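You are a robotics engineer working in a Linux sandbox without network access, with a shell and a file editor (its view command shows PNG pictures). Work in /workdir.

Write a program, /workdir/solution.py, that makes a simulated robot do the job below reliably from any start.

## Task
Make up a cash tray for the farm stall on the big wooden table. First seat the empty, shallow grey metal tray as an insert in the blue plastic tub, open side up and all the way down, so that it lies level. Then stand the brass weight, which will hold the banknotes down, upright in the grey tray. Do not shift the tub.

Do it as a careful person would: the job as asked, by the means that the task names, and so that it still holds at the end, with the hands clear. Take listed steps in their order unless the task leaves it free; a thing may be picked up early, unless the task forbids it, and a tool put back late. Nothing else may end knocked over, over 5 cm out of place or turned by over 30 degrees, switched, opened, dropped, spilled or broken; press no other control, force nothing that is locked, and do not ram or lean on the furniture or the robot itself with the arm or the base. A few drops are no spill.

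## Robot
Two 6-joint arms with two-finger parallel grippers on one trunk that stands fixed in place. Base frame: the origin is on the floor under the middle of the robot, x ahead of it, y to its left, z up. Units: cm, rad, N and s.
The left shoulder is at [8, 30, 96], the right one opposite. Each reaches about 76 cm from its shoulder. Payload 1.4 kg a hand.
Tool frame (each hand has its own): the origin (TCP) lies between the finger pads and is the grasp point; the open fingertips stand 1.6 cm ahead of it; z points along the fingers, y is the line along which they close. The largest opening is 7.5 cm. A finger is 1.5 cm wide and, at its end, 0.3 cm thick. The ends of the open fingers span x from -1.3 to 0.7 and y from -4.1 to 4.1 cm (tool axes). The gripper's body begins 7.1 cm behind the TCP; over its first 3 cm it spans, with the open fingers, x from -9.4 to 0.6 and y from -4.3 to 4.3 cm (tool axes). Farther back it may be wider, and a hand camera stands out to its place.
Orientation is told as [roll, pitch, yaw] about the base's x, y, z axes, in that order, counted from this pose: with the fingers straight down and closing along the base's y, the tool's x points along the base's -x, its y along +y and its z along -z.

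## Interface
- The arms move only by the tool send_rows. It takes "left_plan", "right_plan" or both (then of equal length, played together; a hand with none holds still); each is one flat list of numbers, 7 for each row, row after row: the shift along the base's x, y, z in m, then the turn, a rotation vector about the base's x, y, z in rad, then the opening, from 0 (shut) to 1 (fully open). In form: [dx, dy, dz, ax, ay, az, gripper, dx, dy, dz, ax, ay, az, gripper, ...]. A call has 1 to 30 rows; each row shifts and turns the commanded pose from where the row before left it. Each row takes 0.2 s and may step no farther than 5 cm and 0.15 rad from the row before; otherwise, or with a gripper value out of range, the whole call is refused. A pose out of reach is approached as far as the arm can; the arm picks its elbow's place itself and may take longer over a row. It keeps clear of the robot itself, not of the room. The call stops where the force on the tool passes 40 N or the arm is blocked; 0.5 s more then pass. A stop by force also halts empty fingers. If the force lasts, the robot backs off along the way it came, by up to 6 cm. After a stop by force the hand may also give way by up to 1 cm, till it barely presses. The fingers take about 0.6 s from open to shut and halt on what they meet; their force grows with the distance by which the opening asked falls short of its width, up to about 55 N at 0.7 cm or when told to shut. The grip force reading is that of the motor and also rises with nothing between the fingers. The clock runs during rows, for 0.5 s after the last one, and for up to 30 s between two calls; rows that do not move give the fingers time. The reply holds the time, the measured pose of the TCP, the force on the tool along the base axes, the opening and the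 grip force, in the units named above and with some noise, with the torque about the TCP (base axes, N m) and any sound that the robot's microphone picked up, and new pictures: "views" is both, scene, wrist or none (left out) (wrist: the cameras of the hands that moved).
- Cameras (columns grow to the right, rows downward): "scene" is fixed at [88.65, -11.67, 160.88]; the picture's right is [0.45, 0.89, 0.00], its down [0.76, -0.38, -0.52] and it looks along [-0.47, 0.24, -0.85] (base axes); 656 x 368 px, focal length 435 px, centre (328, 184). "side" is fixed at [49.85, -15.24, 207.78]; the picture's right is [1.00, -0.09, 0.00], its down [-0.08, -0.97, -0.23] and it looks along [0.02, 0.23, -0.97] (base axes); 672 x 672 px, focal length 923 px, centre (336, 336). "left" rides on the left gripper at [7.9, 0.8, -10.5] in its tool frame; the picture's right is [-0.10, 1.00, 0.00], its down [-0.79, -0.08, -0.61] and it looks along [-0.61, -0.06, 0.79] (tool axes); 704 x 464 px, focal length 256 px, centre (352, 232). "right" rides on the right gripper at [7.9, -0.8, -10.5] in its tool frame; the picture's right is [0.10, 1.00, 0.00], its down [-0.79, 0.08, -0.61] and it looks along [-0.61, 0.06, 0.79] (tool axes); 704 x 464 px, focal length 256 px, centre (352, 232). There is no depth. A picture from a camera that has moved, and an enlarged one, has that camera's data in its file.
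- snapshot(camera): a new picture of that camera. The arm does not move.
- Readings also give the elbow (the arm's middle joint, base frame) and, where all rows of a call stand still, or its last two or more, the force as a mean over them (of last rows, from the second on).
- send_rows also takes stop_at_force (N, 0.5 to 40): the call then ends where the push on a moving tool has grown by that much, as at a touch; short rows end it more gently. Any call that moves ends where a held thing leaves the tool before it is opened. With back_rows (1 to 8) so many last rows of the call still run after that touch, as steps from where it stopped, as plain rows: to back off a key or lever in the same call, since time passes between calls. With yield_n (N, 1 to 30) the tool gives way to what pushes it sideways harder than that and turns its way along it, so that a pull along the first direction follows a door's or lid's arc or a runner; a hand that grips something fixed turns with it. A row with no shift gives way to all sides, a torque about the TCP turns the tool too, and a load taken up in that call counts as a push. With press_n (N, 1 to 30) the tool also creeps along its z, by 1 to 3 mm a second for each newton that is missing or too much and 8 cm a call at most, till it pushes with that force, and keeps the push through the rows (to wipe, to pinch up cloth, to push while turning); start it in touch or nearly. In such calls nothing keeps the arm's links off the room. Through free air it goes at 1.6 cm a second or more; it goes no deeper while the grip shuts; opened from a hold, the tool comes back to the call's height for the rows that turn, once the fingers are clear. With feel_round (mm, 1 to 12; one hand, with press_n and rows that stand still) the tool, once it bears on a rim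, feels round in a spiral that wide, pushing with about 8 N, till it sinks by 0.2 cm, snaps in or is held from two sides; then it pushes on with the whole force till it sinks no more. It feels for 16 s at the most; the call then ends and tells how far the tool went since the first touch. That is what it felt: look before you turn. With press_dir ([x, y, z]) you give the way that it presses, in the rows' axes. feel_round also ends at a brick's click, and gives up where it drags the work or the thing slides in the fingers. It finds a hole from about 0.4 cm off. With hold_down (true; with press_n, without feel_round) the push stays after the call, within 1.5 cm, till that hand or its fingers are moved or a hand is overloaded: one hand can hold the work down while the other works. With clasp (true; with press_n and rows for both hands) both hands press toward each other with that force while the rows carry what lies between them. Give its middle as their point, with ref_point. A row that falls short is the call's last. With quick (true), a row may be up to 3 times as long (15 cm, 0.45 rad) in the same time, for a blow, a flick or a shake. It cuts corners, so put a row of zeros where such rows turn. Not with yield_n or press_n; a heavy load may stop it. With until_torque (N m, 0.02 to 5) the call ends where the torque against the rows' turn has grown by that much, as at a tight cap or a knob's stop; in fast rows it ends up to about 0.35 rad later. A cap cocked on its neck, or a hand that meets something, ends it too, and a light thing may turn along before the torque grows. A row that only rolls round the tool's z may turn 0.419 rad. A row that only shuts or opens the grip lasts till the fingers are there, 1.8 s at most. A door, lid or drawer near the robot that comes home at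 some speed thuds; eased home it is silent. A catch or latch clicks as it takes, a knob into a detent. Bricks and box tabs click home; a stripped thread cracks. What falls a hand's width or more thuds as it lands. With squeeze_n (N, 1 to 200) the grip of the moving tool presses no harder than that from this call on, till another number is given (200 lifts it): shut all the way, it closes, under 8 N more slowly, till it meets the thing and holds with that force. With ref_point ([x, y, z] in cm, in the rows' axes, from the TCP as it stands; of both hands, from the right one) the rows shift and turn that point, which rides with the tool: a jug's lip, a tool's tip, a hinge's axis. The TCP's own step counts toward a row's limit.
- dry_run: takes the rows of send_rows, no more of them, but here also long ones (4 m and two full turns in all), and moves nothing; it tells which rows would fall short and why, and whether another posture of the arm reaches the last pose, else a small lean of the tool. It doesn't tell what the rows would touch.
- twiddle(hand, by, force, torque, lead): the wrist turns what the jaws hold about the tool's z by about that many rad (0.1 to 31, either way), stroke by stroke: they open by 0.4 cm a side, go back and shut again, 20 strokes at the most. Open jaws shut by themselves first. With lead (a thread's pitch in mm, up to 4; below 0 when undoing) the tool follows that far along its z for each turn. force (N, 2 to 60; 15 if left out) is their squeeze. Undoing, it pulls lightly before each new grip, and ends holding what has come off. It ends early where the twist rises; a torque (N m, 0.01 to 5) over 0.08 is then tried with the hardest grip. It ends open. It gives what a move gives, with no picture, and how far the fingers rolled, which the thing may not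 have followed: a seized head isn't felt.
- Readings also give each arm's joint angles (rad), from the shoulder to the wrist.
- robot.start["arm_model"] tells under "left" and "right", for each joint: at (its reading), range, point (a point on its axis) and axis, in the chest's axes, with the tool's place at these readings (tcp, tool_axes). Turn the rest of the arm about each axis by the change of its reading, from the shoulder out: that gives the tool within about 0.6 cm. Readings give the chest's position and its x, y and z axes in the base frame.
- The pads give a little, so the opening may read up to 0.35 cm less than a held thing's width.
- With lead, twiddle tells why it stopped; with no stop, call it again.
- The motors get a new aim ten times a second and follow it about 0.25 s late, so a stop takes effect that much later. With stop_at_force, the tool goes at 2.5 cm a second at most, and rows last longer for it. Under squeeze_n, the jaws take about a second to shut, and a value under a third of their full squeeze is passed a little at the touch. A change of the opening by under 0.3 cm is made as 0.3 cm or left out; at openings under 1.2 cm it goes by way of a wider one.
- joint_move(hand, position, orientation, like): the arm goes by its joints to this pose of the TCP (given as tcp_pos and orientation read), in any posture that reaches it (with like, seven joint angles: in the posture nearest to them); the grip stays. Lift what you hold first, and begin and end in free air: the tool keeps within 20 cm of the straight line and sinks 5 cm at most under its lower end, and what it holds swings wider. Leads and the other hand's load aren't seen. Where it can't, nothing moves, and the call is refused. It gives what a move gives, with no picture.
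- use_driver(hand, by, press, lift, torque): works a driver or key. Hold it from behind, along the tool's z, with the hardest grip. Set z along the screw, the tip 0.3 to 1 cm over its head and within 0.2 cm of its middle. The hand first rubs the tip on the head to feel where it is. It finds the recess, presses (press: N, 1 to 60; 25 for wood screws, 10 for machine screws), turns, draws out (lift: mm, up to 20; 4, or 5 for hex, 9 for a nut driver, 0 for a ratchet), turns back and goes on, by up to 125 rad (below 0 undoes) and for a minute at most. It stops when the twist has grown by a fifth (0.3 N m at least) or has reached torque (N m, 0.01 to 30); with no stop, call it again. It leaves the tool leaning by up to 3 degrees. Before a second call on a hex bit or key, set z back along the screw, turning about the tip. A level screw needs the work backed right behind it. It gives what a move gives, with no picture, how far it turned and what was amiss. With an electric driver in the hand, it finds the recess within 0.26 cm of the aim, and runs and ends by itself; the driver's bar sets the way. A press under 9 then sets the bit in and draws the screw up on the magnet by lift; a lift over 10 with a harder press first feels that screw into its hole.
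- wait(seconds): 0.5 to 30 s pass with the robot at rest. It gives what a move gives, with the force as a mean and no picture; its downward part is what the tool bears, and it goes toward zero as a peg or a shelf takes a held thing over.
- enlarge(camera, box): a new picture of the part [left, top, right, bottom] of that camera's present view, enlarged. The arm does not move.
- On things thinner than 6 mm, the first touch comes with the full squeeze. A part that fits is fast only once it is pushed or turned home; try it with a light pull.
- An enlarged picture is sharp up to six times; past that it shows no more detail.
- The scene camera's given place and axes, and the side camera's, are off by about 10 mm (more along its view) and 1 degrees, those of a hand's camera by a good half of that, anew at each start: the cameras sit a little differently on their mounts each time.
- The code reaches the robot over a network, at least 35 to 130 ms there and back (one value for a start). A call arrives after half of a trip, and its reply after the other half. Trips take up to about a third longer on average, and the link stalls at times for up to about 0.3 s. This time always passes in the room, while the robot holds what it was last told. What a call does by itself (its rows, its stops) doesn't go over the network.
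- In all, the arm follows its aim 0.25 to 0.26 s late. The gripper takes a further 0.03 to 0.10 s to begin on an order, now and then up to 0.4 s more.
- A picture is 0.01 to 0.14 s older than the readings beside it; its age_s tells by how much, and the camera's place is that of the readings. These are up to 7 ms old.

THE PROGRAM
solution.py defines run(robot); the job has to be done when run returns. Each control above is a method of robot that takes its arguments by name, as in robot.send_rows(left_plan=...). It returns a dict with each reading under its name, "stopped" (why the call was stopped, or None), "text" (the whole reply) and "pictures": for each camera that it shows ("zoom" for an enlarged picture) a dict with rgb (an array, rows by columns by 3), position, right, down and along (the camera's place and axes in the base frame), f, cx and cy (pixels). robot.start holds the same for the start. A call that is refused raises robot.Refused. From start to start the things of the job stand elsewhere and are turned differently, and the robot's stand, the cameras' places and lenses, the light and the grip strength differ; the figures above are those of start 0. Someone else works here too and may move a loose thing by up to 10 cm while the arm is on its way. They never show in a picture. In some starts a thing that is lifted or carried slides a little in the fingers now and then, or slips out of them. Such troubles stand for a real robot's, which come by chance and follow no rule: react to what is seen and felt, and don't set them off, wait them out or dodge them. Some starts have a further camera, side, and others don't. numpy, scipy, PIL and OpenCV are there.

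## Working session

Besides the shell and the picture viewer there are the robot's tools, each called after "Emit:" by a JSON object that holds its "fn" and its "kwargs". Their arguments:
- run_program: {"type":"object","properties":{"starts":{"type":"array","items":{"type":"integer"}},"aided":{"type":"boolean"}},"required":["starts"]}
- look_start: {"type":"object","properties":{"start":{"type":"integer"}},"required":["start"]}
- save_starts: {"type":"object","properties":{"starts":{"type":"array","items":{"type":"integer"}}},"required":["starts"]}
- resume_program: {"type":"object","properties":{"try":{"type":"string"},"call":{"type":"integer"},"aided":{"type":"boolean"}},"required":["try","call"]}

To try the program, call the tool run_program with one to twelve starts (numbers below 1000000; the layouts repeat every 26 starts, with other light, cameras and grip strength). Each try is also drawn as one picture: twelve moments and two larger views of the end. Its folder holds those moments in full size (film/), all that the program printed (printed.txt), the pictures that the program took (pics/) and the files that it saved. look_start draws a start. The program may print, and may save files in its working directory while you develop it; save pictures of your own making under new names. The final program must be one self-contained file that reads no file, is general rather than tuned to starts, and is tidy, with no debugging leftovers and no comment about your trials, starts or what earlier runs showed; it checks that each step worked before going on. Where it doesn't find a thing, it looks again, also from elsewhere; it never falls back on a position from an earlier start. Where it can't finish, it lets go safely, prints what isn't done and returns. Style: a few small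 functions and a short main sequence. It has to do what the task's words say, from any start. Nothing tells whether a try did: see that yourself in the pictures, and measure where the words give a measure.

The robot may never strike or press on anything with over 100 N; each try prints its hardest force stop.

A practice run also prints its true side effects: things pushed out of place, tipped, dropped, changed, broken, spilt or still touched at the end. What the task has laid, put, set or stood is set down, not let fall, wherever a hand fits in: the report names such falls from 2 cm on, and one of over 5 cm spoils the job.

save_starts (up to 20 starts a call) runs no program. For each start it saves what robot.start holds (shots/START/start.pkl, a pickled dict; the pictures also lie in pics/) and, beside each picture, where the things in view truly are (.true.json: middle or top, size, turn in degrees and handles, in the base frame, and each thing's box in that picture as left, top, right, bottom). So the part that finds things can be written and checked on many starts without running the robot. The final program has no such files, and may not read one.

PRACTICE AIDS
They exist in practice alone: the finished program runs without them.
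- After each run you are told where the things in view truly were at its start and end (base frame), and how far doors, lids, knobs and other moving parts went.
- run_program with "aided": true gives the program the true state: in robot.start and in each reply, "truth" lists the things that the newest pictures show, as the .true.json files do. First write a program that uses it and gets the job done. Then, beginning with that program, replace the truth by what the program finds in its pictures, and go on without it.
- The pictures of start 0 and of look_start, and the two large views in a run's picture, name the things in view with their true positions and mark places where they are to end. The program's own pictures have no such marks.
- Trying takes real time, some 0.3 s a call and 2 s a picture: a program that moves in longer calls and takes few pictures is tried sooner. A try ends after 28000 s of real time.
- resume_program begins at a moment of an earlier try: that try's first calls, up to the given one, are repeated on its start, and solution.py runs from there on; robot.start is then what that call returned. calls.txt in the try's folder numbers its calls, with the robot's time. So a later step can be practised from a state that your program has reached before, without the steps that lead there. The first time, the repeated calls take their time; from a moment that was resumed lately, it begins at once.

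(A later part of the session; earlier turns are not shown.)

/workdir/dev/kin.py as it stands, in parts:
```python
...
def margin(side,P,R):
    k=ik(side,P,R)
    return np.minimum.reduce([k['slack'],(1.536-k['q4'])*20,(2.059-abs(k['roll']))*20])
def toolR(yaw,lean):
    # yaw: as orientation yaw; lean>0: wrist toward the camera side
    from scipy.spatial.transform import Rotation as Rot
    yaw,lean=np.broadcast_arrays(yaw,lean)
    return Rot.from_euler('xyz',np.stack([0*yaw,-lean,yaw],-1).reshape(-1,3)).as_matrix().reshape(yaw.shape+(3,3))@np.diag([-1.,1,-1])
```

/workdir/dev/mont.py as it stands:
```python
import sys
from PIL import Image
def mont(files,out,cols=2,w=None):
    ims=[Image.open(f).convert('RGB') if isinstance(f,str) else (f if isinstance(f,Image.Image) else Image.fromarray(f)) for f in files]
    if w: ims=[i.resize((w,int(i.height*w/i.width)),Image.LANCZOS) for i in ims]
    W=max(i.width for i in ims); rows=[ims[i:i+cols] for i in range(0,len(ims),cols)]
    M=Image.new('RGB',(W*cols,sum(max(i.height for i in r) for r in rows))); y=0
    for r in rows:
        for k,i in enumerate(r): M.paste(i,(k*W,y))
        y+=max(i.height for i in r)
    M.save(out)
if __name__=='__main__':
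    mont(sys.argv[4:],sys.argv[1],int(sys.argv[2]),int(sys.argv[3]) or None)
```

```bash
cd /workdir; python3 - <<'E'
import json,pickle
for s in [0,26,52,1,27,53,2,28,54,3,29,55,4,30,56,11,37,63,12,38,64]:
    d=pickle.load(open(f'shots/{s}/start.pkl','rb'))
    T={t['name']:t for t in json.load(open(f'shots/{s}/pics/000_scene.true.json'))['things']}
    print(s,[(T[k].get('centre',T[k].get('top'))[:2],T[k]['yaw']) for k in ('nut catch tray','blue tray','500 gram weight') if k in T],d['pictures']['scene']['position'],d['pictures']['scene']['f'],d['right_tcp_pos'])
E
```

```text
0 [([58.9, 34.2], 101.0), ([61.4, 13.9], 54.0), ([66.1, -10.8], -161.0)] [ 88.65 -11.67 160.88] 435.4 [26.8, -5.41, 101.52]
26 [([58.9, 34.2], 101.0), ([61.4, 13.9], 54.0), ([66.1, -10.8], -161.0)] [ 53.42 -41.4  154.69] 433.3 [27.08, -3.69, 101.52]
52 [([58.9, 34.2], 101.0), ([61.4, 13.9], 54.0), ([66.1, -10.8], -161.0)] [126.17   6.2  141.2 ] 505.5 [39.75, -30.02, 88.49]
1 [([59.8, 42.0], 174.0), ([56.7, 7.8], -129.0), ([48.1, -11.9], -130.0)] [ 94.19  38.87 164.3 ] 409.2 [39.79, -29.76, 88.48]
27 [([59.8, 42.0], 174.0), ([56.7, 7.8], -129.0), ([48.1, -11.9], -130.0)] [111.77  33.33 149.81] 474.8 [39.82, -30.07, 88.45]
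53 [([59.8, 42.0], 174.0), ([56.7, 7.8], -129.0), ([48.1, -11.9], -130.0)] [104.5   10.12 162.33] 505.5 [39.82, -30.05, 88.44]
2 [([67.6, 28.7], 73.0), ([59.6, 0.0], -60.0), ([47.6, -18.8], 108.0)] [115.09  28.15 157.  ] 431.0 [26.72, -5.12, 101.55]
28 [([67.6, 28.7], 73.0), ([59.6, 0.0], -60.0), ([47.6, -18.8], 108.0)] [119.24  24.39 152.92] 455.3 [26.47, -6.93, 101.54]
54 [([67.6, 28.7], 73.0), ([59.6, 0.0], -60.0), ([47.6, -18.8], 108.0)] [101.55 -35.89 149.41] 505.5 [26.85, -4.25, 101.59]
3 [([62.5, 34.1], 140.0), ([58.8, 3.9], 125.0), ([55.8, -26.7], -44.0)] [106.07 -40.42 144.34] 505.5 [26.57, -5.66, 101.59]
29 [([62.5, 34.1], 140.0), ([58.8, 3.9], 125.0), ([55.8, -26.7], -44.0)] [ 99.28 -46.65 145.32] 502.5 [26.25, -7.49, 101.53]
55 [([62.5, 34.1], 140.0), ([58.8, 3.9], 125.0), ([55.8, -26.7], -44.0)] [112.1    3.05 160.29] 505.5 [26.12, -7.44, 101.56]
4 [([64.0, 44.7], -123.0), ([64.9, 12.5], 108.0), ([58.6, -22.7], 117.0)] [ 70.66  68.53 166.21] 331.7 [39.59, -29.98, 88.65]
30 [([64.0, 44.7], -123.0), ([64.9, 12.5], 108.0), ([58.6, -22.7], 117.0)] [ 93.59  61.82 157.57] 377.0 [26.49, -5.42, 101.52]
56 [([64.0, 44.7], -123.0), ([64.9, 12.5], 108.0), ([58.6, -22.7], 117.0)] [ 14.04  57.78 170.  ] 405.0 [39.58, -30.36, 88.56]
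11 [([61.0, 15.4], -154.0), ([58.8, -12.7], 92.0), ([57.8, -37.7], -55.0)] [101.98  44.29 157.42] 505.5 [30.22, -14.36, 101.56]
37 [([61.0, 15.4], -154.0), ([58.8, -12.7], 92.0), ([57.8, -37.7], -55.0)] [113.23 -34.22 150.36] 505.5 [30.34, -13.68, 101.58]
63 [([61.0, 15.4], -154.0), ([58.8, -12.7], 92.0), ([57.8, -37.7], -55.0)] [123.11  17.35 147.07] 505.5 [29.1, -16.55, 101.55]
12 [([60.9, 20.0], 33.0), ([57.8, -11.9], 168.0), ([54.1, -30.2], 66.0)] [ 68.77  53.88 169.49] 424.3 [25.04, -10.82, 101.47]
38 [([60.9, 20.0], 33.0), ([57.8, -11.9], 168.0), ([54.1, -30.2], 66.0)] [ 47.29 -46.6  169.06] 412.7 [30.33, -13.74, 101.51]
64 [([60.9, 20.0], 33.0), ([57.8, -11.9], 168.0), ([54.1, -30.2], 66.0)] [149.4   29.49 164.65] 505.5 [29.5, -15.25, 101.59]
```

```bash
cd /workdir; cat > dev/reach2.py <<'E'
import sys; sys.path.insert(0,'dev')
from kin import *
from scipy.spatial.transform import Rotation as Rot
import json
def opts(side,c,yaw,zs,half,leans,tilt,off=0):
    out=np.zeros((2,2,len(leans)))
    for i,sg in enumerate((1,-1)):
        for j,end in enumerate((0,np.pi)):
            a=yaw+end
            u=np.array([np.cos(a),np.sin(a),0])
            R=toolR(a-sg*np.pi/2,leans)
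            x0=toolR(a-sg*np.pi/2,0.)[:,0]
            R=Rot.from_rotvec(np.cross([0,0,1],u)*tilt).as_matrix()@R
            out[i,j]=np.min([margin(side,np.r_[c[:2],z]+half*u+off*x0,R) for z in zs],0)
    return out
leans=np.radians(np.arange(0,41,5.))
for s in range(13):
    T={t['name']:t for t in json.load(open(f'shots/{s}/pics/000_scene.true.json'))['things']}
    tr=T['nut catch tray'];tb=T['blue tray'];w=T['500 gram weight']
    line=f'{s:2d} '
    for side in(1,-1):
        for tilt in (0,6,12):
            B=opts(side,tb['top'],np.radians(tb['yaw']),(82,88.5),7.0,leans,np.radians(tilt)).max(1)
            A=opts(side,tr['centre'],np.radians(tr['yaw']+90),(82,85),7.35,leans,np.radians(tilt)).max(1)
            M=np.minimum(A,B);i,k=np.unravel_index(M.argmax(),M.shape)
            line+=f' | t{tilt} tub {B.max():5.1f}'+(f' both {M.max():5.1f}@{np.degrees(leans[k]):2.0f}' if side==1 else '')
    print(line)
rng=np.random.default_rng(0)
for tilt in (0,6,12):
    m=[]
    for i in range(300):
        c=[rng.uniform(54,65),rng.uniform(-14,14)];y=rng.uniform(0,np.pi)
        m.append(max(opts(sd,c,y,(82,88.5),7.0,leans,np.radians(tilt)).max() for sd in(1,-1)))
    print(tilt,np.percentile(m,[0,2,5,10,25,50]).round(1))
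E
python3 dev/reach2.py
```

```text
 0  | t0 tub   7.5 both   6.4@40 | t6 tub   8.0 both   8.0@40 | t12 tub   8.6 both   8.6@40 | t0 tub  -9.4 | t6 tub  -7.1 | t12 tub  -4.7
 1  | t0 tub   9.4 both   9.4@40 | t6 tub   9.7 both   9.7@40 | t12 tub  10.1 both  10.1@40 | t0 tub  -2.6 | t6 tub  -0.3 | t12 tub   2.1
 2  | t0 tub   2.3 both   0.5@40 | t6 tub   4.3 both   2.9@40 | t12 tub   6.3 both   5.2@40 | t0 tub   2.0 | t6 tub   1.8 | t12 tub   1.5
 3  | t0 tub   4.3 both  -1.8@40 | t6 tub   6.4 both  -1.0@ 5 | t12 tub   8.5 both  -0.6@ 0 | t0 tub   0.9 | t6 tub   0.8 | t12 tub   0.6
 4  | t0 tub   4.3 both   4.3@40 | t6 tub   5.5 both   5.5@40 | t12 tub   6.6 both   6.6@40 | t0 tub  -7.0 | t6 tub  -6.5 | t12 tub  -6.0
 5  | t0 tub  10.3 both  10.3@40 | t6 tub  10.6 both  10.6@40 | t12 tub  10.9 both  10.9@40 | t0 tub   4.7 | t6 tub   6.4 | t12 tub   8.2
 6  | t0 tub   6.2 both   6.2@40 | t6 tub   6.8 both   6.8@40 | t12 tub   7.4 both   7.4@40 | t0 tub  -2.1 | t6 tub  -1.0 | t12 tub   0.2
 7  | t0 tub   3.1 both   3.1@40 | t6 tub   5.2 both   5.2@40 | t12 tub   7.2 both   7.2@40 | t0 tub   2.6 | t6 tub   2.3 | t12 tub   2.1
 8  | t0 tub   4.5 both   4.5@40 | t6 tub   6.9 both   6.9@40 | t12 tub   9.2 both   9.2@40 | t0 tub  -0.5 | t6 tub   1.1 | t12 tub   2.7
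 9  | t0 tub   5.9 both   5.9@40 | t6 tub   8.1 both   8.1@40 | t12 tub  10.3 both  10.3@40 | t0 tub   5.3 | t6 tub   7.1 | t12 tub   9.0
10  | t0 tub   8.4 both   8.4@40 | t6 tub   9.9 both   9.9@40 | t12 tub  11.3 both  11.3@40 | t0 tub  -3.6 | t6 tub  -1.3 | t12 tub   1.1
11  | t0 tub  -2.1 both  -2.1@40 | t6 tub  -0.7 both  -0.7@40 | t12 tub   0.7 both   0.7@40 | t0 tub   9.2 | t6 tub   9.6 | t12 tub  10.0
12  | t0 tub  -3.3 both  -3.3@40 | t6 tub  -1.2 both  -2.6@40 | t12 tub   1.0 both  -2.8@ 0 | t0 tub   8.5 | t6 tub  10.5 | t12 tub  12.6
0 [-3.  -2.1 -0.8  0.6  2.7  5.3]
6 [-1.4  0.5  1.2  2.1  3.9  6.8]
12 [1.1 2.1 2.7 3.5 5.5 8.3]
```

```bash
cd /workdir; cat dev/kin.py > solution.py; cat >> solution.py <<'E'
import pickle
from scipy.spatial.transform import Rotation as Rot
R0=np.diag([-1.,1,-1])
def toR(o): return Rot.from_euler('xyz',o).as_matrix()@R0
def toO(R): return Rot.from_matrix(R@R0).as_euler('xyz').tolist()
LOG=[]
def keep(tag,r):
    LOG.append((tag,r))
def wrap(a): return (a+np.pi)%(2*np.pi)-np.pi
class Arm:
    def __init__(s,robot,name):
        s.robot,s.name,s.side=robot,name,1 if name=='left' else -1; s.r=robot.start; s.g=1.
    @property
    def P(s): return np.array(s.r[s.name+'_tcp_pos'])
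    @property
    def R(s): return toR(s.r[s.name+'_orientation'])
    def rows(s,rows,**k):
        for i in range(0,len(rows),30):
            s.r=s.robot.send_rows(**{s.name+'_plan':[float(v) for r in rows[i:i+30] for v in r]},**k)
            if s.r['stopped']: print('STOP',s.r['stopped']); break
    def go(s,P,R,step=3.,n=2,tag='',**k):
        for it in range(n):
            d=P-s.P; o0=np.array(toO(s.R)); o1=np.array(toO(R))
            m=int(max(1,np.ceil(np.linalg.norm(d)/step),np.ceil(np.linalg.norm(o1-o0)/0.12)))
            Rs=[toR(o0+(o1-o0)*t) for t in np.linspace(0,1,m+1)]
            s.rows([[*(d/m/100),*Rot.from_matrix(b@a.T).as_rotvec(),s.g] for a,b in zip(Rs,Rs[1:])],**k)
            e=(P-s.P).round(2); print(' go',tag,it,e,np.degrees(Rot.from_matrix(R@s.R.T).as_rotvec()).round(1),s.r[s.name+'_force'],s.r[s.name+'_opening'])
            if s.r['stopped'] or np.linalg.norm(e)<0.15: break
    def grip(s,w,**k):
        s.g=w/7.5; s.rows([[0]*6+[s.g]],**k); print(' grip',w,s.r[s.name+'_opening'],s.r[s.name+'_finger_force'],s.r['clock'])
    def pic(s,tag,more=()):
        r=s.robot.snapshot(camera=s.name); keep(tag,(s.r,r))
        print(tag,[(t['name'],t.get('centre'),t['yaw'],t.get('tilt')) for t in r.get('truth',[]) if t['name'] in('nut catch tray','plastic tub','500 gram weight')])
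        for c,X in more:
            p=s.robot.start['pictures'][c]; d=np.array(X)-p['position']; z=d@p['along']
            u=np.array([p['cx']+p['f']*(d@p['right'])/z,p['cy']+p['f']*(d@p['down'])/z]); h=14*p['f']/z
            H,W=p['rgb'].shape[:2]
            r=s.robot.enlarge(camera=c,box=[max(0,int(u[0]-h)),max(0,int(u[1]-h)),min(W,int(u[0]+h)),min(H,int(u[1]+h))]); keep(tag+'_'+c,(s.r,r))
def pose(c,a,sg,lean,z,half=7.4):
    R=toolR(wrap(a-sg*np.pi/2),lean)
    return np.array([c[0]+half*np.cos(a),c[1]+half*np.sin(a),z+1.6*np.cos(lean)+0.6*np.sin(lean)]),R
def run(robot):
  try:
    T={t['name']:t for t in robot.start['truth']}
    tr,tb,w=T['nut catch tray'],T['blue tray'],T['500 gram weight']
    L=Arm(robot,'left'); Rr=Arm(robot,'right')
    best=None
    for sg in(1,-1):
      for lean in np.radians(np.arange(0,41,5)):
        for a in np.radians(tr['yaw']+90+np.array([0,180])):
          for b in np.radians(tb['yaw']+np.array([0,180])):
            m=min(margin(1,*pose(c,x,sg,lean,z)) for c,x in((tr['centre'],a),(tb['top'],b)) for z in(80.5,87.5))
            sc=min(m,3.5)-lean*0.1
            if best is None or sc>best[0]: best=(sc,m,sg,lean,a,b)
    _,m,sg,lean,a,b=best; print('plan',m,sg,np.degrees([lean,a,b]))
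    Rr.go(np.array([30,-35,102.]),R0,n=1)
    c=tr['centre']; Z=np.array([0,0,1.])
    P,R=pose(c,a,sg,lean,80.55)
    L.g=3/7.5
    L.go(P+12*Z-[4,0,0],R,tag='high'); L.pic('high')
    L.go(P+5*Z,R,tag='above'); L.pic('above')
    L.go(P+2.2*Z,R,tag='near'); L.pic('near')
    L.go(P,R,step=1,tag='at'); L.pic('at',[('scene',c)])
    L.grip(0); L.rows([[0]*7]*2); L.pic('shut')
    L.go(P+7.3*Z,R,step=1.5,tag='lift'); L.pic('lift',[('scene',c+7*Z)])
    P,R=pose(tb['top'],b,sg,lean,80.95,7.0)
    c=np.array(tb['top'])
    L.go(P+7*Z,R,step=2,n=3,tag='over'); L.pic('over',[('scene',c+4*Z),('side',c+4*Z)])
    L.go(P+3.5*Z,R,step=1,n=3,tag='mid'); L.pic('mid',[('scene',c+2*Z),('side',c+2*Z)])
    L.go(P+0.2*Z,R,step=0.7,n=2,tag='down'); L.pic('down',[('scene',c+2*Z),('side',c+2*Z)])
    L.grip(0.9); L.rows([[0]*6+[L.g]]*2); L.pic('open')
    L.go(P+8*Z,R,step=1.5,n=1,tag='up'); L.pic('up',[('scene',c+2*Z),('side',c+2*Z)])
    L.g=1; L.go(np.array([32,35,102.]),R0,n=1)
    wc=np.array(w['centre']); az=np.arctan2(wc[1]+30,wc[0]-6)
    R=toolR(az,np.radians(35)); P=np.r_[wc[:2],82.7]; 
    Rr.go(P+14*Z-[6,0,0],R,tag='whigh'); Rr.pic('whigh')
    Rr.go(P+7*Z,R,tag='wabove'); Rr.pic('wabove')
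    Rr.go(P,R,step=1.5,tag='wat'); Rr.pic('wat',[('scene',wc)])
    Rr.grip(0); Rr.go(P+7.5*Z,R,step=1.5,n=3,tag='wlift'); Rr.pic('wlift',[('scene',wc+7*Z)])
    Rr.go(P+0.2*Z,R,step=1,n=2,tag='wdown'); Rr.grip(7.5); Rr.go(P+8*Z,R,n=1)
  finally:
    pickle.dump(LOG,open('log.pkl','wb'))
E
```

```text
(no output)
```

Emit:
{"fn": "run_program", "kwargs": {"starts": [0], "aided": true}}

```text
start 0: the program ran to its end; ended at 57 s after 65 calls; force stops 0; side effects: none; picture: runs/004_start0/film.png
truly, at the start (base frame, cm): nut catch tray middle [58.9, 34.2, 81.0], turned 101.0 degrees; blue tray top [61.4, 13.9, 80.4], turned 54.0 degrees; 500 gram weight middle [66.1, -10.8, 83.0], turned -161.0 degrees; plastic tub middle [61.4, 13.9, 82.7], turned 54.0 degrees
truly, at the end (base frame, cm): nut catch tray middle [61.9, 14.6, 81.4], turned 143.0 degrees; blue tray top [61.4, 13.9, 80.4], turned 54.0 degrees; 500 gram weight middle [65.1, -11.4, 83.0], turned -162.0 degrees; empty jar middle [88.0, -10.0, 85.7], turned 90.0 degrees; empty jar middle [88.0, -21.0, 85.7], turned 90.0 degrees; plastic tub middle [61.4, 13.9, 82.7], turned 54.0 degrees; plum middle [81.5, 13.2, 82.2], turned 127.0 degrees; empty jar middle [88.0, -32.0, 85.7], turned 90.0 degrees; plum middle [86.8, 13.2, 82.2], turned 82.0 degrees; plum middle [81.5, 18.8, 82.2], turned -110.0 degrees; jar lid middle [100.0, -10.0, 80.4], turned 90.0 degrees; jar lid middle [100.0, -21.0, 80.4], turned 90.0 degrees; plum middle [92.4, 13.2, 82.4], turned 88.0 degrees; plum middle [87.1, 18.7, 82.3], turned -97.0 degrees; plum tray middle [87.0, 18.7, 81.7], turned 90.0 degrees; plum middle [81.4, 24.4, 82.3], turned -115.0 degrees
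-1.0] 0.26
 go mid 2 [0.07 0.05 0.24] [-0.1  0.   0.3] [-2.6, 0.6, -0.7] 0.26
mid [('nut catch tray', [61.4, 14.8, 83.6], 143.0, 1), ('500 gram weight', [66.1, -10.8, 83.0], -161.0, 0), ('plastic tub', [61.4, 13.9, 82.7], 54.0, 0)]
 go down 0 [-0.34  0.12 -0.82] [0.2 0.7 0.1] [0.8, -0.3, 1.4] 0.26
 go down 1 [-0.46  0.12 -0.73] [ 0.3  1.1 -0.2] [-0.6, 0.0, 4.4] 0.26
down [('nut catch tray', [61.9, 14.6, 81.4], 143.0, 0), ('500 gram weight', [66.1, -10.8, 83.0], -161.0, 0), ('plastic tub', [61.4, 13.9, 82.7], 54.0, 0)]
 grip 0.9 0.91 0.1 31.5
open [('nut catch tray', [61.9, 14.6, 81.4], 143.0, 0), ('500 gram weight', [66.1, -10.8, 83.0], -161.0, 0), ('plastic tub', [61.4, 13.9, 82.7], 54.0, 0)]
 go up 0 [ 0.25 -0.27  1.72] [-0.7 -1.2 -0.2] [-6.1, 2.0, -3.1] 0.91
up [('nut catch tray', [61.9, 14.6, 81.4], 143.0, 0), ('500 gram weight', [66.1, -10.8, 83.0], -161.0, 0), ('plastic tub', [61.4, 13.9, 82.7], 54.0, 0)]
 go  0 [-0.03  0.08 -0.33] [ 0.  -0.3  0. ] [0.3, -0.9, -1.9] 7.49
 go whigh 0 [ 0.1   0.12 -0.32] [-0.7 -0.2 -0.2] [-12.8, -4.7, -4.2] 7.5
 go whigh 1 [-0.09 -0.08 -0.47] [-0.4  0.6 -0.1] [0.1, 0.0, 1.5] 7.5
whigh [('nut catch tray', [61.9, 14.6, 81.4], 143.0, 0), ('500 gram weight', [66.1, -10.8, 83.0], -161.0, 0), ('plastic tub', [61.4, 13.9, 82.7], 54.0, 0)]
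 go wabove 0 [ 3.4  -0.3  -3.98] [-0.   0.4 -0. ] [-6.7, -1.1, 0.4] 7.5
 go wabove 1 [ 2.97 -0.22 -3.03] [ 0.   0.3 -0. ] [-5.0, -1.4, 1.0] 7.5
wabove [('nut catch tray', [61.9, 14.6, 81.4], 143.0, 0), ('500 gram weight', [66.1, -10.8, 83.0], -161.0, 0), ('plastic tub', [61.4, 13.9, 82.7], 54.0, 0)]
 go wat 0 [0.46 0.17 0.09] [ 0.5 -0.7  0.2] [-7.9, -1.2, 0.7] 7.5
 go wat 1 [-0.15 -0.1  -0.2 ] [-0.2  0.8 -0. ] [-4.8, -1.6, 1.1] 7.5
wat [('nut catch tray', [61.9, 14.6, 81.4], 143.0, 0), ('500 gram weight', [66.1, -10.8, 83.0], -161.0, 0), ('plastic tub', [61.4, 13.9, 82.7], 54.0, 0)]
 grip 0 4.25 54.6 49.7
 go wlift 0 [-0.28 -0.21  7.3 ] [-0.7  0.9 -0.5] [0.4, 1.5, 1.6] 4.25
 go wlift 1 [-0.25 -0.2   7.14] [-0.7  0.9 -0.5] [6.8, 1.8, -4.4] 4.25
 go wlift 2 [ 0.06 -0.07  7.18] [-0.5  0.2 -0.6] [1.5, 0.9, -2.9] 4.25
wlift [('nut catch tray', [61.9, 14.6, 81.4], 143.0, 0), ('500 gram weight', [65.7, -11.0, 83.0], -161.0, 0), ('plastic tub', [61.4, 13.9, 82.7], 54.0, 0)]
 go wdown 0 [ 0.82  0.25 -0.13] [ 0.5 -1.5  0.1] [-6.5, -1.7, -1.6] 4.25
 go wdown 1 [ 0.7   0.28 -0.11] [ 0.4 -1.3  0. ] [0.3, 0.9, -1.4] 4.25
 grip 7.5 7.5 0.1 55.7
 go  0 [0.03 0.06 7.64] [-0.1  0.3  0. ] [3.2, 1.3, -0.6] 7.5
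```

```bash
cd /workdir; head -32 runs/004_start0/printed.txt | cut -c1-150; cat > dev/showlog.py <<'E'
import sys,pickle; sys.path.insert(0,'dev')
from mont import mont
L=pickle.load(open(sys.argv[1]+'/log.pkl','rb'))
tags=sys.argv[3:]
D={t:list(r['pictures'].values())[0]['rgb'] for t,(a,r) in L}
mont([D[t] for t in tags],'m.png',int(sys.argv[2]),600)
E
python3 dev/showlog.py runs/004_start0 3 high above near at shut lift over mid down up whigh wat at_scene over_scene down_scene
```

```text
plan 5.18246504096701 -1 [ 35. 191. 234.]
 go  0 [ 0.06  0.19 -0.08] [ 0.8 -0.   0.1] [-2.1, 1.9, -1.6] 7.5
 go high 0 [ 0.19  0.11 -0.08] [-0.3  0.3 -0.3] [-9.6, -3.4, -2.5] 3.04
 go high 1 [-0.01 -0.02  0.01] [-0.3  0.2 -0. ] [-4.2, -1.9, 0.2] 3.04
high [('nut catch tray', [58.9, 34.2, 81.0], 101.0, 0), ('500 gram weight', [66.1, -10.8, 83.0], -161.0, 0), ('plastic tub', [61.4, 13.9, 82.7], 54.0,
 go above 0 [-0.03 -0.29 -0.21] [ 0.2 -0.2  0.2] [-10.6, -2.3, -1.3] 3.04
 go above 1 [-0.31 -0.04 -0.2 ] [0.  0.2 0.2] [0.4, 0.4, 1.8] 3.04
above [('nut catch tray', [58.9, 34.2, 81.0], 101.0, 0), ('500 gram weight', [66.1, -10.8, 83.0], -161.0, 0), ('plastic tub', [61.4, 13.9, 82.7], 54.0
 go near 0 [-0.07 -0.01 -0.2 ] [0.  0.4 0.2] [-3.0, -0.2, 1.9] 3.04
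 go near 1 [0.04 0.07 0.11] [ 0.2 -0.2 -0.1] [-0.4, -0.4, 1.7] 3.04
near [('nut catch tray', [58.9, 34.2, 81.0], 101.0, 0), ('500 gram weight', [66.1, -10.8, 83.0], -161.0, 0), ('plastic tub', [61.4, 13.9, 82.7], 54.0,
 go at 0 [-0.1   0.07 -0.07] [ 0.1  0.  -0.2] [-1.3, 0.6, 1.6] 3.04
at [('nut catch tray', [58.9, 34.2, 81.0], 101.0, 0), ('500 gram weight', [66.1, -10.8, 83.0], -161.0, 0), ('plastic tub', [61.4, 13.9, 82.7], 54.0, 0
 grip 0 0.26 55.5 13.8
shut [('nut catch tray', [59.1, 34.2, 81.0], 101.0, 0), ('500 gram weight', [66.1, -10.8, 83.0], -161.0, 0), ('plastic tub', [61.4, 13.9, 82.7], 54.0,
 go lift 0 [1.02 0.26 1.88] [ 0.7 -3.2 -0.2] [-5.1, -1.0, -3.8] 0.25
 go lift 1 [-0.02 -0.05 -0.1 ] [-0.2 -0.4 -0.2] [-4.8, -2.6, -4.2] 0.25
lift [('nut catch tray', [58.8, 34.2, 87.9], 100.0, 3), ('500 gram weight', [66.1, -10.8, 83.0], -161.0, 0), ('plastic tub', [61.4, 13.9, 82.7], 54.0,
 go over 0 [ 0.06 -0.13 -0.71] [-1.7  0.2  0.7] [-12.8, 5.3, -3.8] 0.26
 go over 1 [-0.16  0.05 -0.27] [-0.5  0.2 -0.4] [0.9, -0.6, 1.1] 0.26
 go over 2 [0.07 0.05 0.26] [-0.  -0.4 -0. ] [7.8, -3.6, 0.2] 0.26
over [('nut catch tray', [61.3, 14.7, 87.0], 143.0, 2), ('500 gram weight', [66.1, -10.8, 83.0], -161.0, 0), ('plastic tub', [61.4, 13.9, 82.7], 54.0,
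 go mid 0 [ 0.09  0.06 -0.23] [ 0.2  0.2 -0.1] [0.6, -0.3, 1.0] 0.26
 go mid 1 [ 0.12 -0.06  0.1 ] [ 0.2 -0.1 -0.2] [-7.5, 2.4, -1.0] 0.26
 go mid 2 [0.07 0.05 0.24] [-0.1  0.   0.3] [-2.6, 0.6, -0.7] 0.26
mid [('nut catch tray', [61.4, 14.8, 83.6], 143.0, 1), ('500 gram weight', [66.1, -10.8, 83.0], -161.0, 0), ('plastic tub', [61.4, 13.9, 82.7], 54.0, 
 go down 0 [-0.34  0.12 -0.82] [0.2 0.7 0.1] [0.8, -0.3, 1.4] 0.26
 go down 1 [-0.46  0.12 -0.73] [ 0.3  1.1 -0.2] [-0.6, 0.0, 4.4] 0.26
down [('nut catch tray', [61.9, 14.6, 81.4], 143.0, 0), ('500 gram weight', [66.1, -10.8, 83.0], -161.0, 0), ('plastic tub', [61.4, 13.9, 82.7], 54.0,
 grip 0.9 0.91 0.1 31.5
open [('nut catch tray', [61.9, 14.6, 81.4], 143.0, 0), ('500 gram weight', [66.1, -10.8, 83.0], -161.0, 0), ('plastic tub', [61.4, 13.9, 82.7], 54.0,
 go up 0 [ 0.25 -0.27  1.72] [-0.7 -1.2 -0.2] [-6.1, 2.0, -3.1] 0.91
```

View /workdir/m.png

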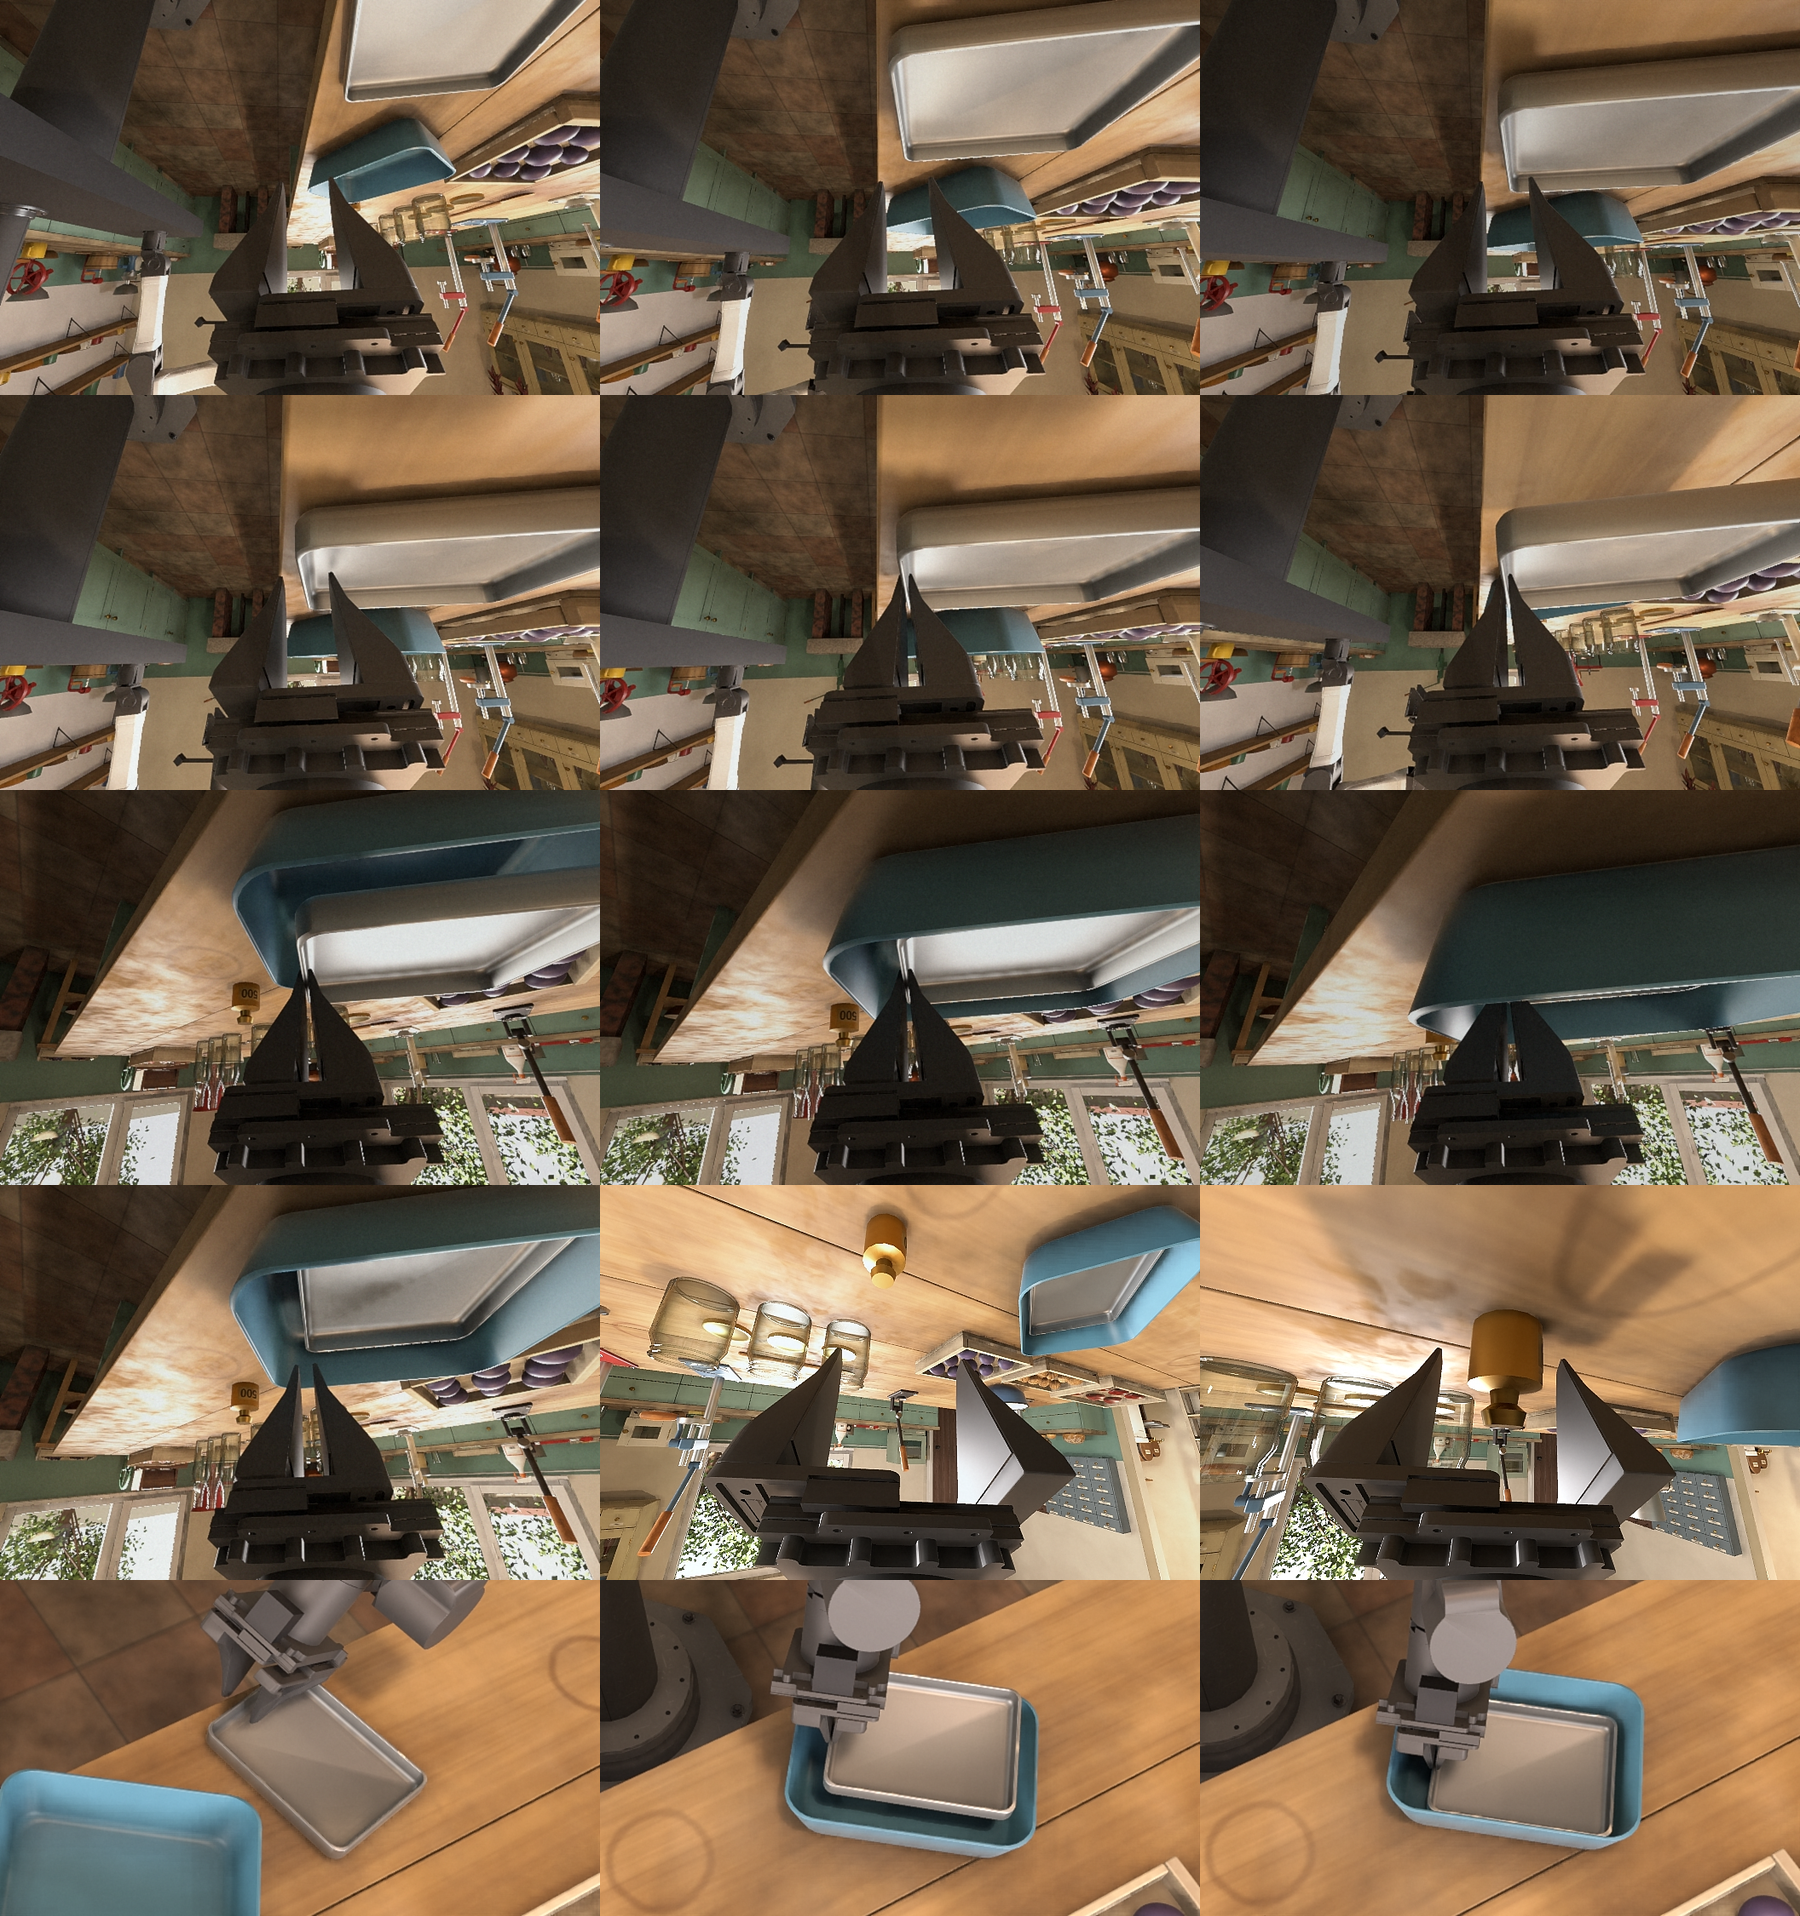

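```bash
cd /workdir; python3 - <<'E'
s=open('solution.py').read()
s=s.replace("e=(P-s.P).round(2); print(' go',tag,it,e,","e=(P-s.P).round(2); OUT(' go',tag,it,e,")
s=s.replace("print(' grip'","OUT(' grip'").replace("        print(tag,[","        OUT(tag,[")
s=s.replace("LOG=[]","LOG=[]\nF=open('out.txt','w')\ndef OUT(*a): print(*a,file=F,flush=True)")
s=s.replace("L.go(P+5*Z,R,tag='above'); L.pic('above')","L.go(P+5*Z,R,tag='above'); L.pic('above',[('scene',c),('side',c)])")
s=s.replace("    c=tr['centre']; Z","    L.pic('first',[(k,t) for k in('scene','side') for t in (tr['centre'],tb['top'],w['centre'])])\n    c=tr['centre']; Z")
s=s.replace("        for c,X in more:\n","        for c,X in more:\n            if c not in s.robot.start['pictures']: continue\n")
s=s.replace("L.go(P+2.2*Z,R,tag='near'); L.pic('near')","L.go(P+2.2*Z,R,tag='near')")
s=s.replace("L.pic('at',[('scene',c)])","L.pic('at')").replace("L.go(P+7.3*Z,R,step=1.5,tag='lift')","L.go(P+8*Z,R,step=1.5,tag='lift')").replace("L.go(P+7*Z,R,step=2,n=3,tag='over')","L.go(P+7.5*Z,R,step=2,n=3,tag='over')")
s=s.replace("L.pic('down',[('scene',c+2*Z),('side',c+2*Z)])","L.pic('down',[('scene',c+2*Z)])").replace("; L.pic('open')","")
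i=s.index("    R=toolR(az,np.radians(35))"); j=s.index("  finally")
s=s[:i]+'''    P=np.r_[wc[:2],82.5]; Q=np.r_[c[:2],83.1]; bz=np.arctan2(c[1]+30,c[0]-6)
    ls=np.radians(np.arange(15,49,3.))
    m1=margin(-1,P+7.5*Z,toolR(az,ls)); m2=margin(-1,Q+7*Z,toolR(bz,ls)); ok=m2.max()>1.5
    m=np.minimum(m1,m2) if ok else m1
    lean=ls[np.argmax(np.minimum(m,3.5)-ls*0.1)]; print('weight',ok,m.max(),np.degrees(lean))
    R=toolR(az,lean); e=np.array([np.cos(az),np.sin(az),0])
    Rr.go(P+14*Z-8*e,toolR(az,0.3),tag='whigh'); Rr.pic('whigh')
    Rr.go(P+6*Z-3*e,R,tag='wabove'); Rr.pic('wabove',[('scene',wc)])
    Rr.go(P,R,step=1.5,tag='wat'); Rr.pic('wat')
    Rr.grip(0); Rr.go(P+7.5*Z,R,step=1.5,n=3,tag='wlift'); Rr.pic('wlift',[('scene',wc+7*Z)])
    if ok:
        P=Q;R=toolR(bz,lean); Rr.go(P+7*Z,R,step=2,n=3,tag='wover'); Rr.pic('wover',[('scene',c+2*Z),('side',c+2*Z)])
    Rr.go(P+2*Z,R,step=1,n=2,tag='wmid')
    for i in range(9):
        Rr.rows([[0,0,-0.003,0,0,0,0]]*2); OUT('  press',(P-Rr.P).round(2),Rr.r['right_force'])
        if i==4: Rr.pic('wdown')
    Rr.grip(6); Rr.pic('wopen'); Rr.go(P+8*Z-3*e,R,n=2); Rr.pic('wup')
    Rr.go(np.array([30,-35,102.]),R0,n=1); Rr.pic('end',[('scene',c+2*Z),('side',c+2*Z)])
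'''+s[j:]
open('solution.py','w').write(s)
E
```

```text
(no output)
```

Emit:
{"fn": "run_program", "kwargs": {"starts": [1,4,5,7,8,9,10,32], "aided": true}}

```text
start 1: the program ran to its end; ended at 71 s after 92 calls; force stops 0; side effects: none; picture: runs/005_start1/film.png
truly, at the start (base frame, cm): nut catch tray middle [59.8, 42.0, 81.0], turned 174.0 degrees; blue tray top [56.7, 7.8, 80.4], turned -129.0 degrees; 500 gram weight middle [48.1, -11.9, 83.0], turned -130.0 degrees; plastic tub middle [56.7, 7.8, 82.7], turned -129.0 degrees; empty jar middle [83.0, -26.0, 85.7], turned 90.0 degrees; empty jar middle [83.0, -37.0, 85.7], turned 90.0 degrees
truly, at the end (base frame, cm): nut catch tray middle [57.4, 8.5, 81.4], turned 141.0 degrees; blue tray top [56.9, 7.9, 80.4], turned -129.0 degrees; 500 gram weight middle [58.2, 8.5, 83.8], turned -117.0 degrees; plastic tub middle [56.9, 7.9, 82.7], turned -129.0 degrees
plan 5.000628302111643 -1 [  30.  264. -129.]
weight True 3.4081729976903503 48.00000000000001

start 4: the program ran to its end; ended at 67 s after 86 calls; force stops 0; side effects: none; picture: runs/005_start4/film.png
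truly, at the start (base frame, cm): nut catch tray middle [64.0, 44.7, 81.0], turned -123.0 degrees; blue tray top [64.9, 12.5, 80.4], turned 108.0 degrees; 500 gram weight middle [58.6, -22.7, 83.0], turned 117.0 degrees
truly, at the end (base frame, cm): nut catch tray middle [71.3, 46.9, 81.0], turned -123.0 degrees; blue tray top [64.6, 12.9, 80.4], turned 107.0 degrees; 500 gram weight middle [59.5, -22.4, 83.0], turned 117.0 degrees; plastic tub middle [64.6, 12.9, 82.7], turned 107.0 degrees
plan 4.316701577851276 1 [ 40. 147. 108.]
weight False 13.07302104959291 27.0

start 5: the program ran to its end; ended at 70 s after 92 calls; force stops 0; side effects: none; picture: runs/005_start5/film.png
truly, at the start (base frame, cm): nut catch tray middle [58.2, 38.5, 81.0], turned 18.0 degrees; blue tray top [54.4, 5.7, 80.4], turned -103.0 degrees; 500 gram weight middle [50.2, -20.4, 83.0], turned -30.0 degrees; plastic tub middle [54.4, 5.7, 82.7], turned -103.0 degrees
truly, at the end (base frame, cm): nut catch tray middle [54.7, 5.5, 81.4], turned -12.0 degrees; blue tray top [54.5, 5.7, 80.4], turned -102.0 degrees; 500 gram weight middle [55.6, 6.8, 83.8], turned -5.0 degrees; plastic tub middle [54.5, 5.7, 82.7], turned -102.0 degrees
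plan 3.810338387781165 1 [ 25. 108.  77.]
weight True 6.375293649378058 42.0

start 7: the program ran to its end; ended at 71 s after 92 calls; force stops 0; side effects: none; picture: runs/005_start7/film.png
truly, at the start (base frame, cm): nut catch tray middle [49.9, 26.4, 81.0], turned -2.0 degrees; blue tray top [58.8, 0.2, 80.4], turned -61.0 degrees; 500 gram weight middle [56.4, -20.8, 83.0], turned 81.0 degrees; plastic tub middle [58.8, 0.2, 82.7], turned -61.0 degrees
truly, at the end (base frame, cm): nut catch tray middle [59.2, 0.3, 81.4], turned 31.0 degrees; blue tray top [58.9, 0.4, 80.4], turned -60.0 degrees; 500 gram weight middle [60.3, 0.1, 83.8], turned 96.0 degrees
plan 3.295749869744 1 [ 40.  88. 119.]
weight True 5.721062073548829 45.0

start 8: the program ran to its end; ended at 68 s after 86 calls; force stops 1, the hardest at 40 N; side effects: none; picture: runs/005_start8/film.png
truly, at the start (base frame, cm): nut catch tray middle [55.2, 31.4, 81.0], turned 143.0 degrees; blue tray top [58.1, 10.3, 80.4], turned -6.0 degrees; 500 gram weight middle [48.5, -14.4, 83.0], turned -120.0 degrees; plastic tub middle [58.1, 10.3, 82.7], turned -6.0 degrees
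truly, at the end (base frame, cm): nut catch tray middle [58.7, 10.3, 81.4], turned 83.0 degrees; blue tray top [58.1, 10.3, 80.4], turned -6.0 degrees; 500 gram weight middle [48.4, -14.7, 83.0], turned -120.0 degrees; plastic tub middle [58.1, 10.3, 82.7], turned -6.0 degrees
plan 3.839816262110375 -1 [ 30. 233. 174.]
weight False 20.3024256145211 14.999999999999998
STOP stopped in row 1 (right hand): the force on the tool passed its limit at 40 N (the readings are from after the stop); the commanded pose is now the measured one

start 9: the program ran to its end; ended at 76 s after 94 calls; force stops 0; side effects: none; picture: runs/005_start9/film.png
truly, at the start (base frame, cm): nut catch tray middle [57.7, 26.0, 81.0], turned 155.0 degrees; blue tray top [55.4, 2.6, 80.4], turned 176.0 degrees; 500 gram weight middle [56.7, -23.7, 83.0], turned -128.0 degrees; plastic tub middle [55.4, 2.6, 82.7], turned 176.0 degrees
truly, at the end (base frame, cm): nut catch tray middle [56.4, 3.5, 81.4], turned 87.0 degrees; blue tray top [55.9, 3.3, 80.4], turned 177.0 degrees; 500 gram weight middle [57.2, 2.7, 83.8], turned -102.0 degrees; plastic tub middle [55.9, 3.3, 82.7], turned 177.0 degrees
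plan 4.266911094844062 -1 [ 30. 245. 176.]
weight True 7.2859943338214705 39.0

start 10: the program ran to its end; ended at 72 s after 92 calls; force stops 0; side effects: none; picture: runs/005_start10/film.png
truly, at the start (base frame, cm): nut catch tray middle [58.5, 30.0, 81.0], turned 142.0 degrees; blue tray top [57.9, 6.8, 80.4], turned 24.0 degrees; 500 gram weight middle [53.0, -8.4, 83.0], turned -8.0 degrees; plastic tub middle [57.9, 6.8, 82.7], turned 24.0 degrees
truly, at the end (base frame, cm): nut catch tray middle [55.2, 7.0, 81.4], turned 112.0 degrees; blue tray top [55.9, 7.1, 80.4], turned 22.0 degrees; 500 gram weight middle [50.2, -9.5, 83.0], turned -1.0 degrees; plastic tub middle [55.9, 7.1, 82.7], turned 22.0 degrees
plan 5.0164352049873955 -1 [ 30. 232. 204.]
weight True 3.040774880749332 48.00000000000001
STOP stopped in row 5 (right hand): the held thing left the tool; the commanded pose is now the measured one

start 32: the program ran to its end; ended at 70 s after 87 calls; force stops 0; side effects: none; picture: runs/005_start32/film.png
truly, at the start (base frame, cm): nut catch tray middle [62.6, 32.5, 81.0], turned 30.0 degrees; blue tray top [61.5, 9.5, 80.4], turned -89.0 degrees; 500 gram weight middle [47.3, -16.0, 83.0], turned 11.0 degrees; plastic tub middle [61.5, 9.5, 82.7], turned -89.0 degrees
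truly, at the end (base frame, cm): nut catch tray middle [61.3, 9.5, 81.4], turned -1.0 degrees; blue tray top [61.1, 9.5, 80.4], turned -90.0 degrees; 500 gram weight middle [46.8, -16.0, 83.0], turned 10.0 degrees; plastic tub middle [61.1, 9.5, 82.7], turned -90.0 degrees
plan 4.032769807887085 1 [ 35. 120.  91.]
weight False 21.799515228618453 14.999999999999998
```

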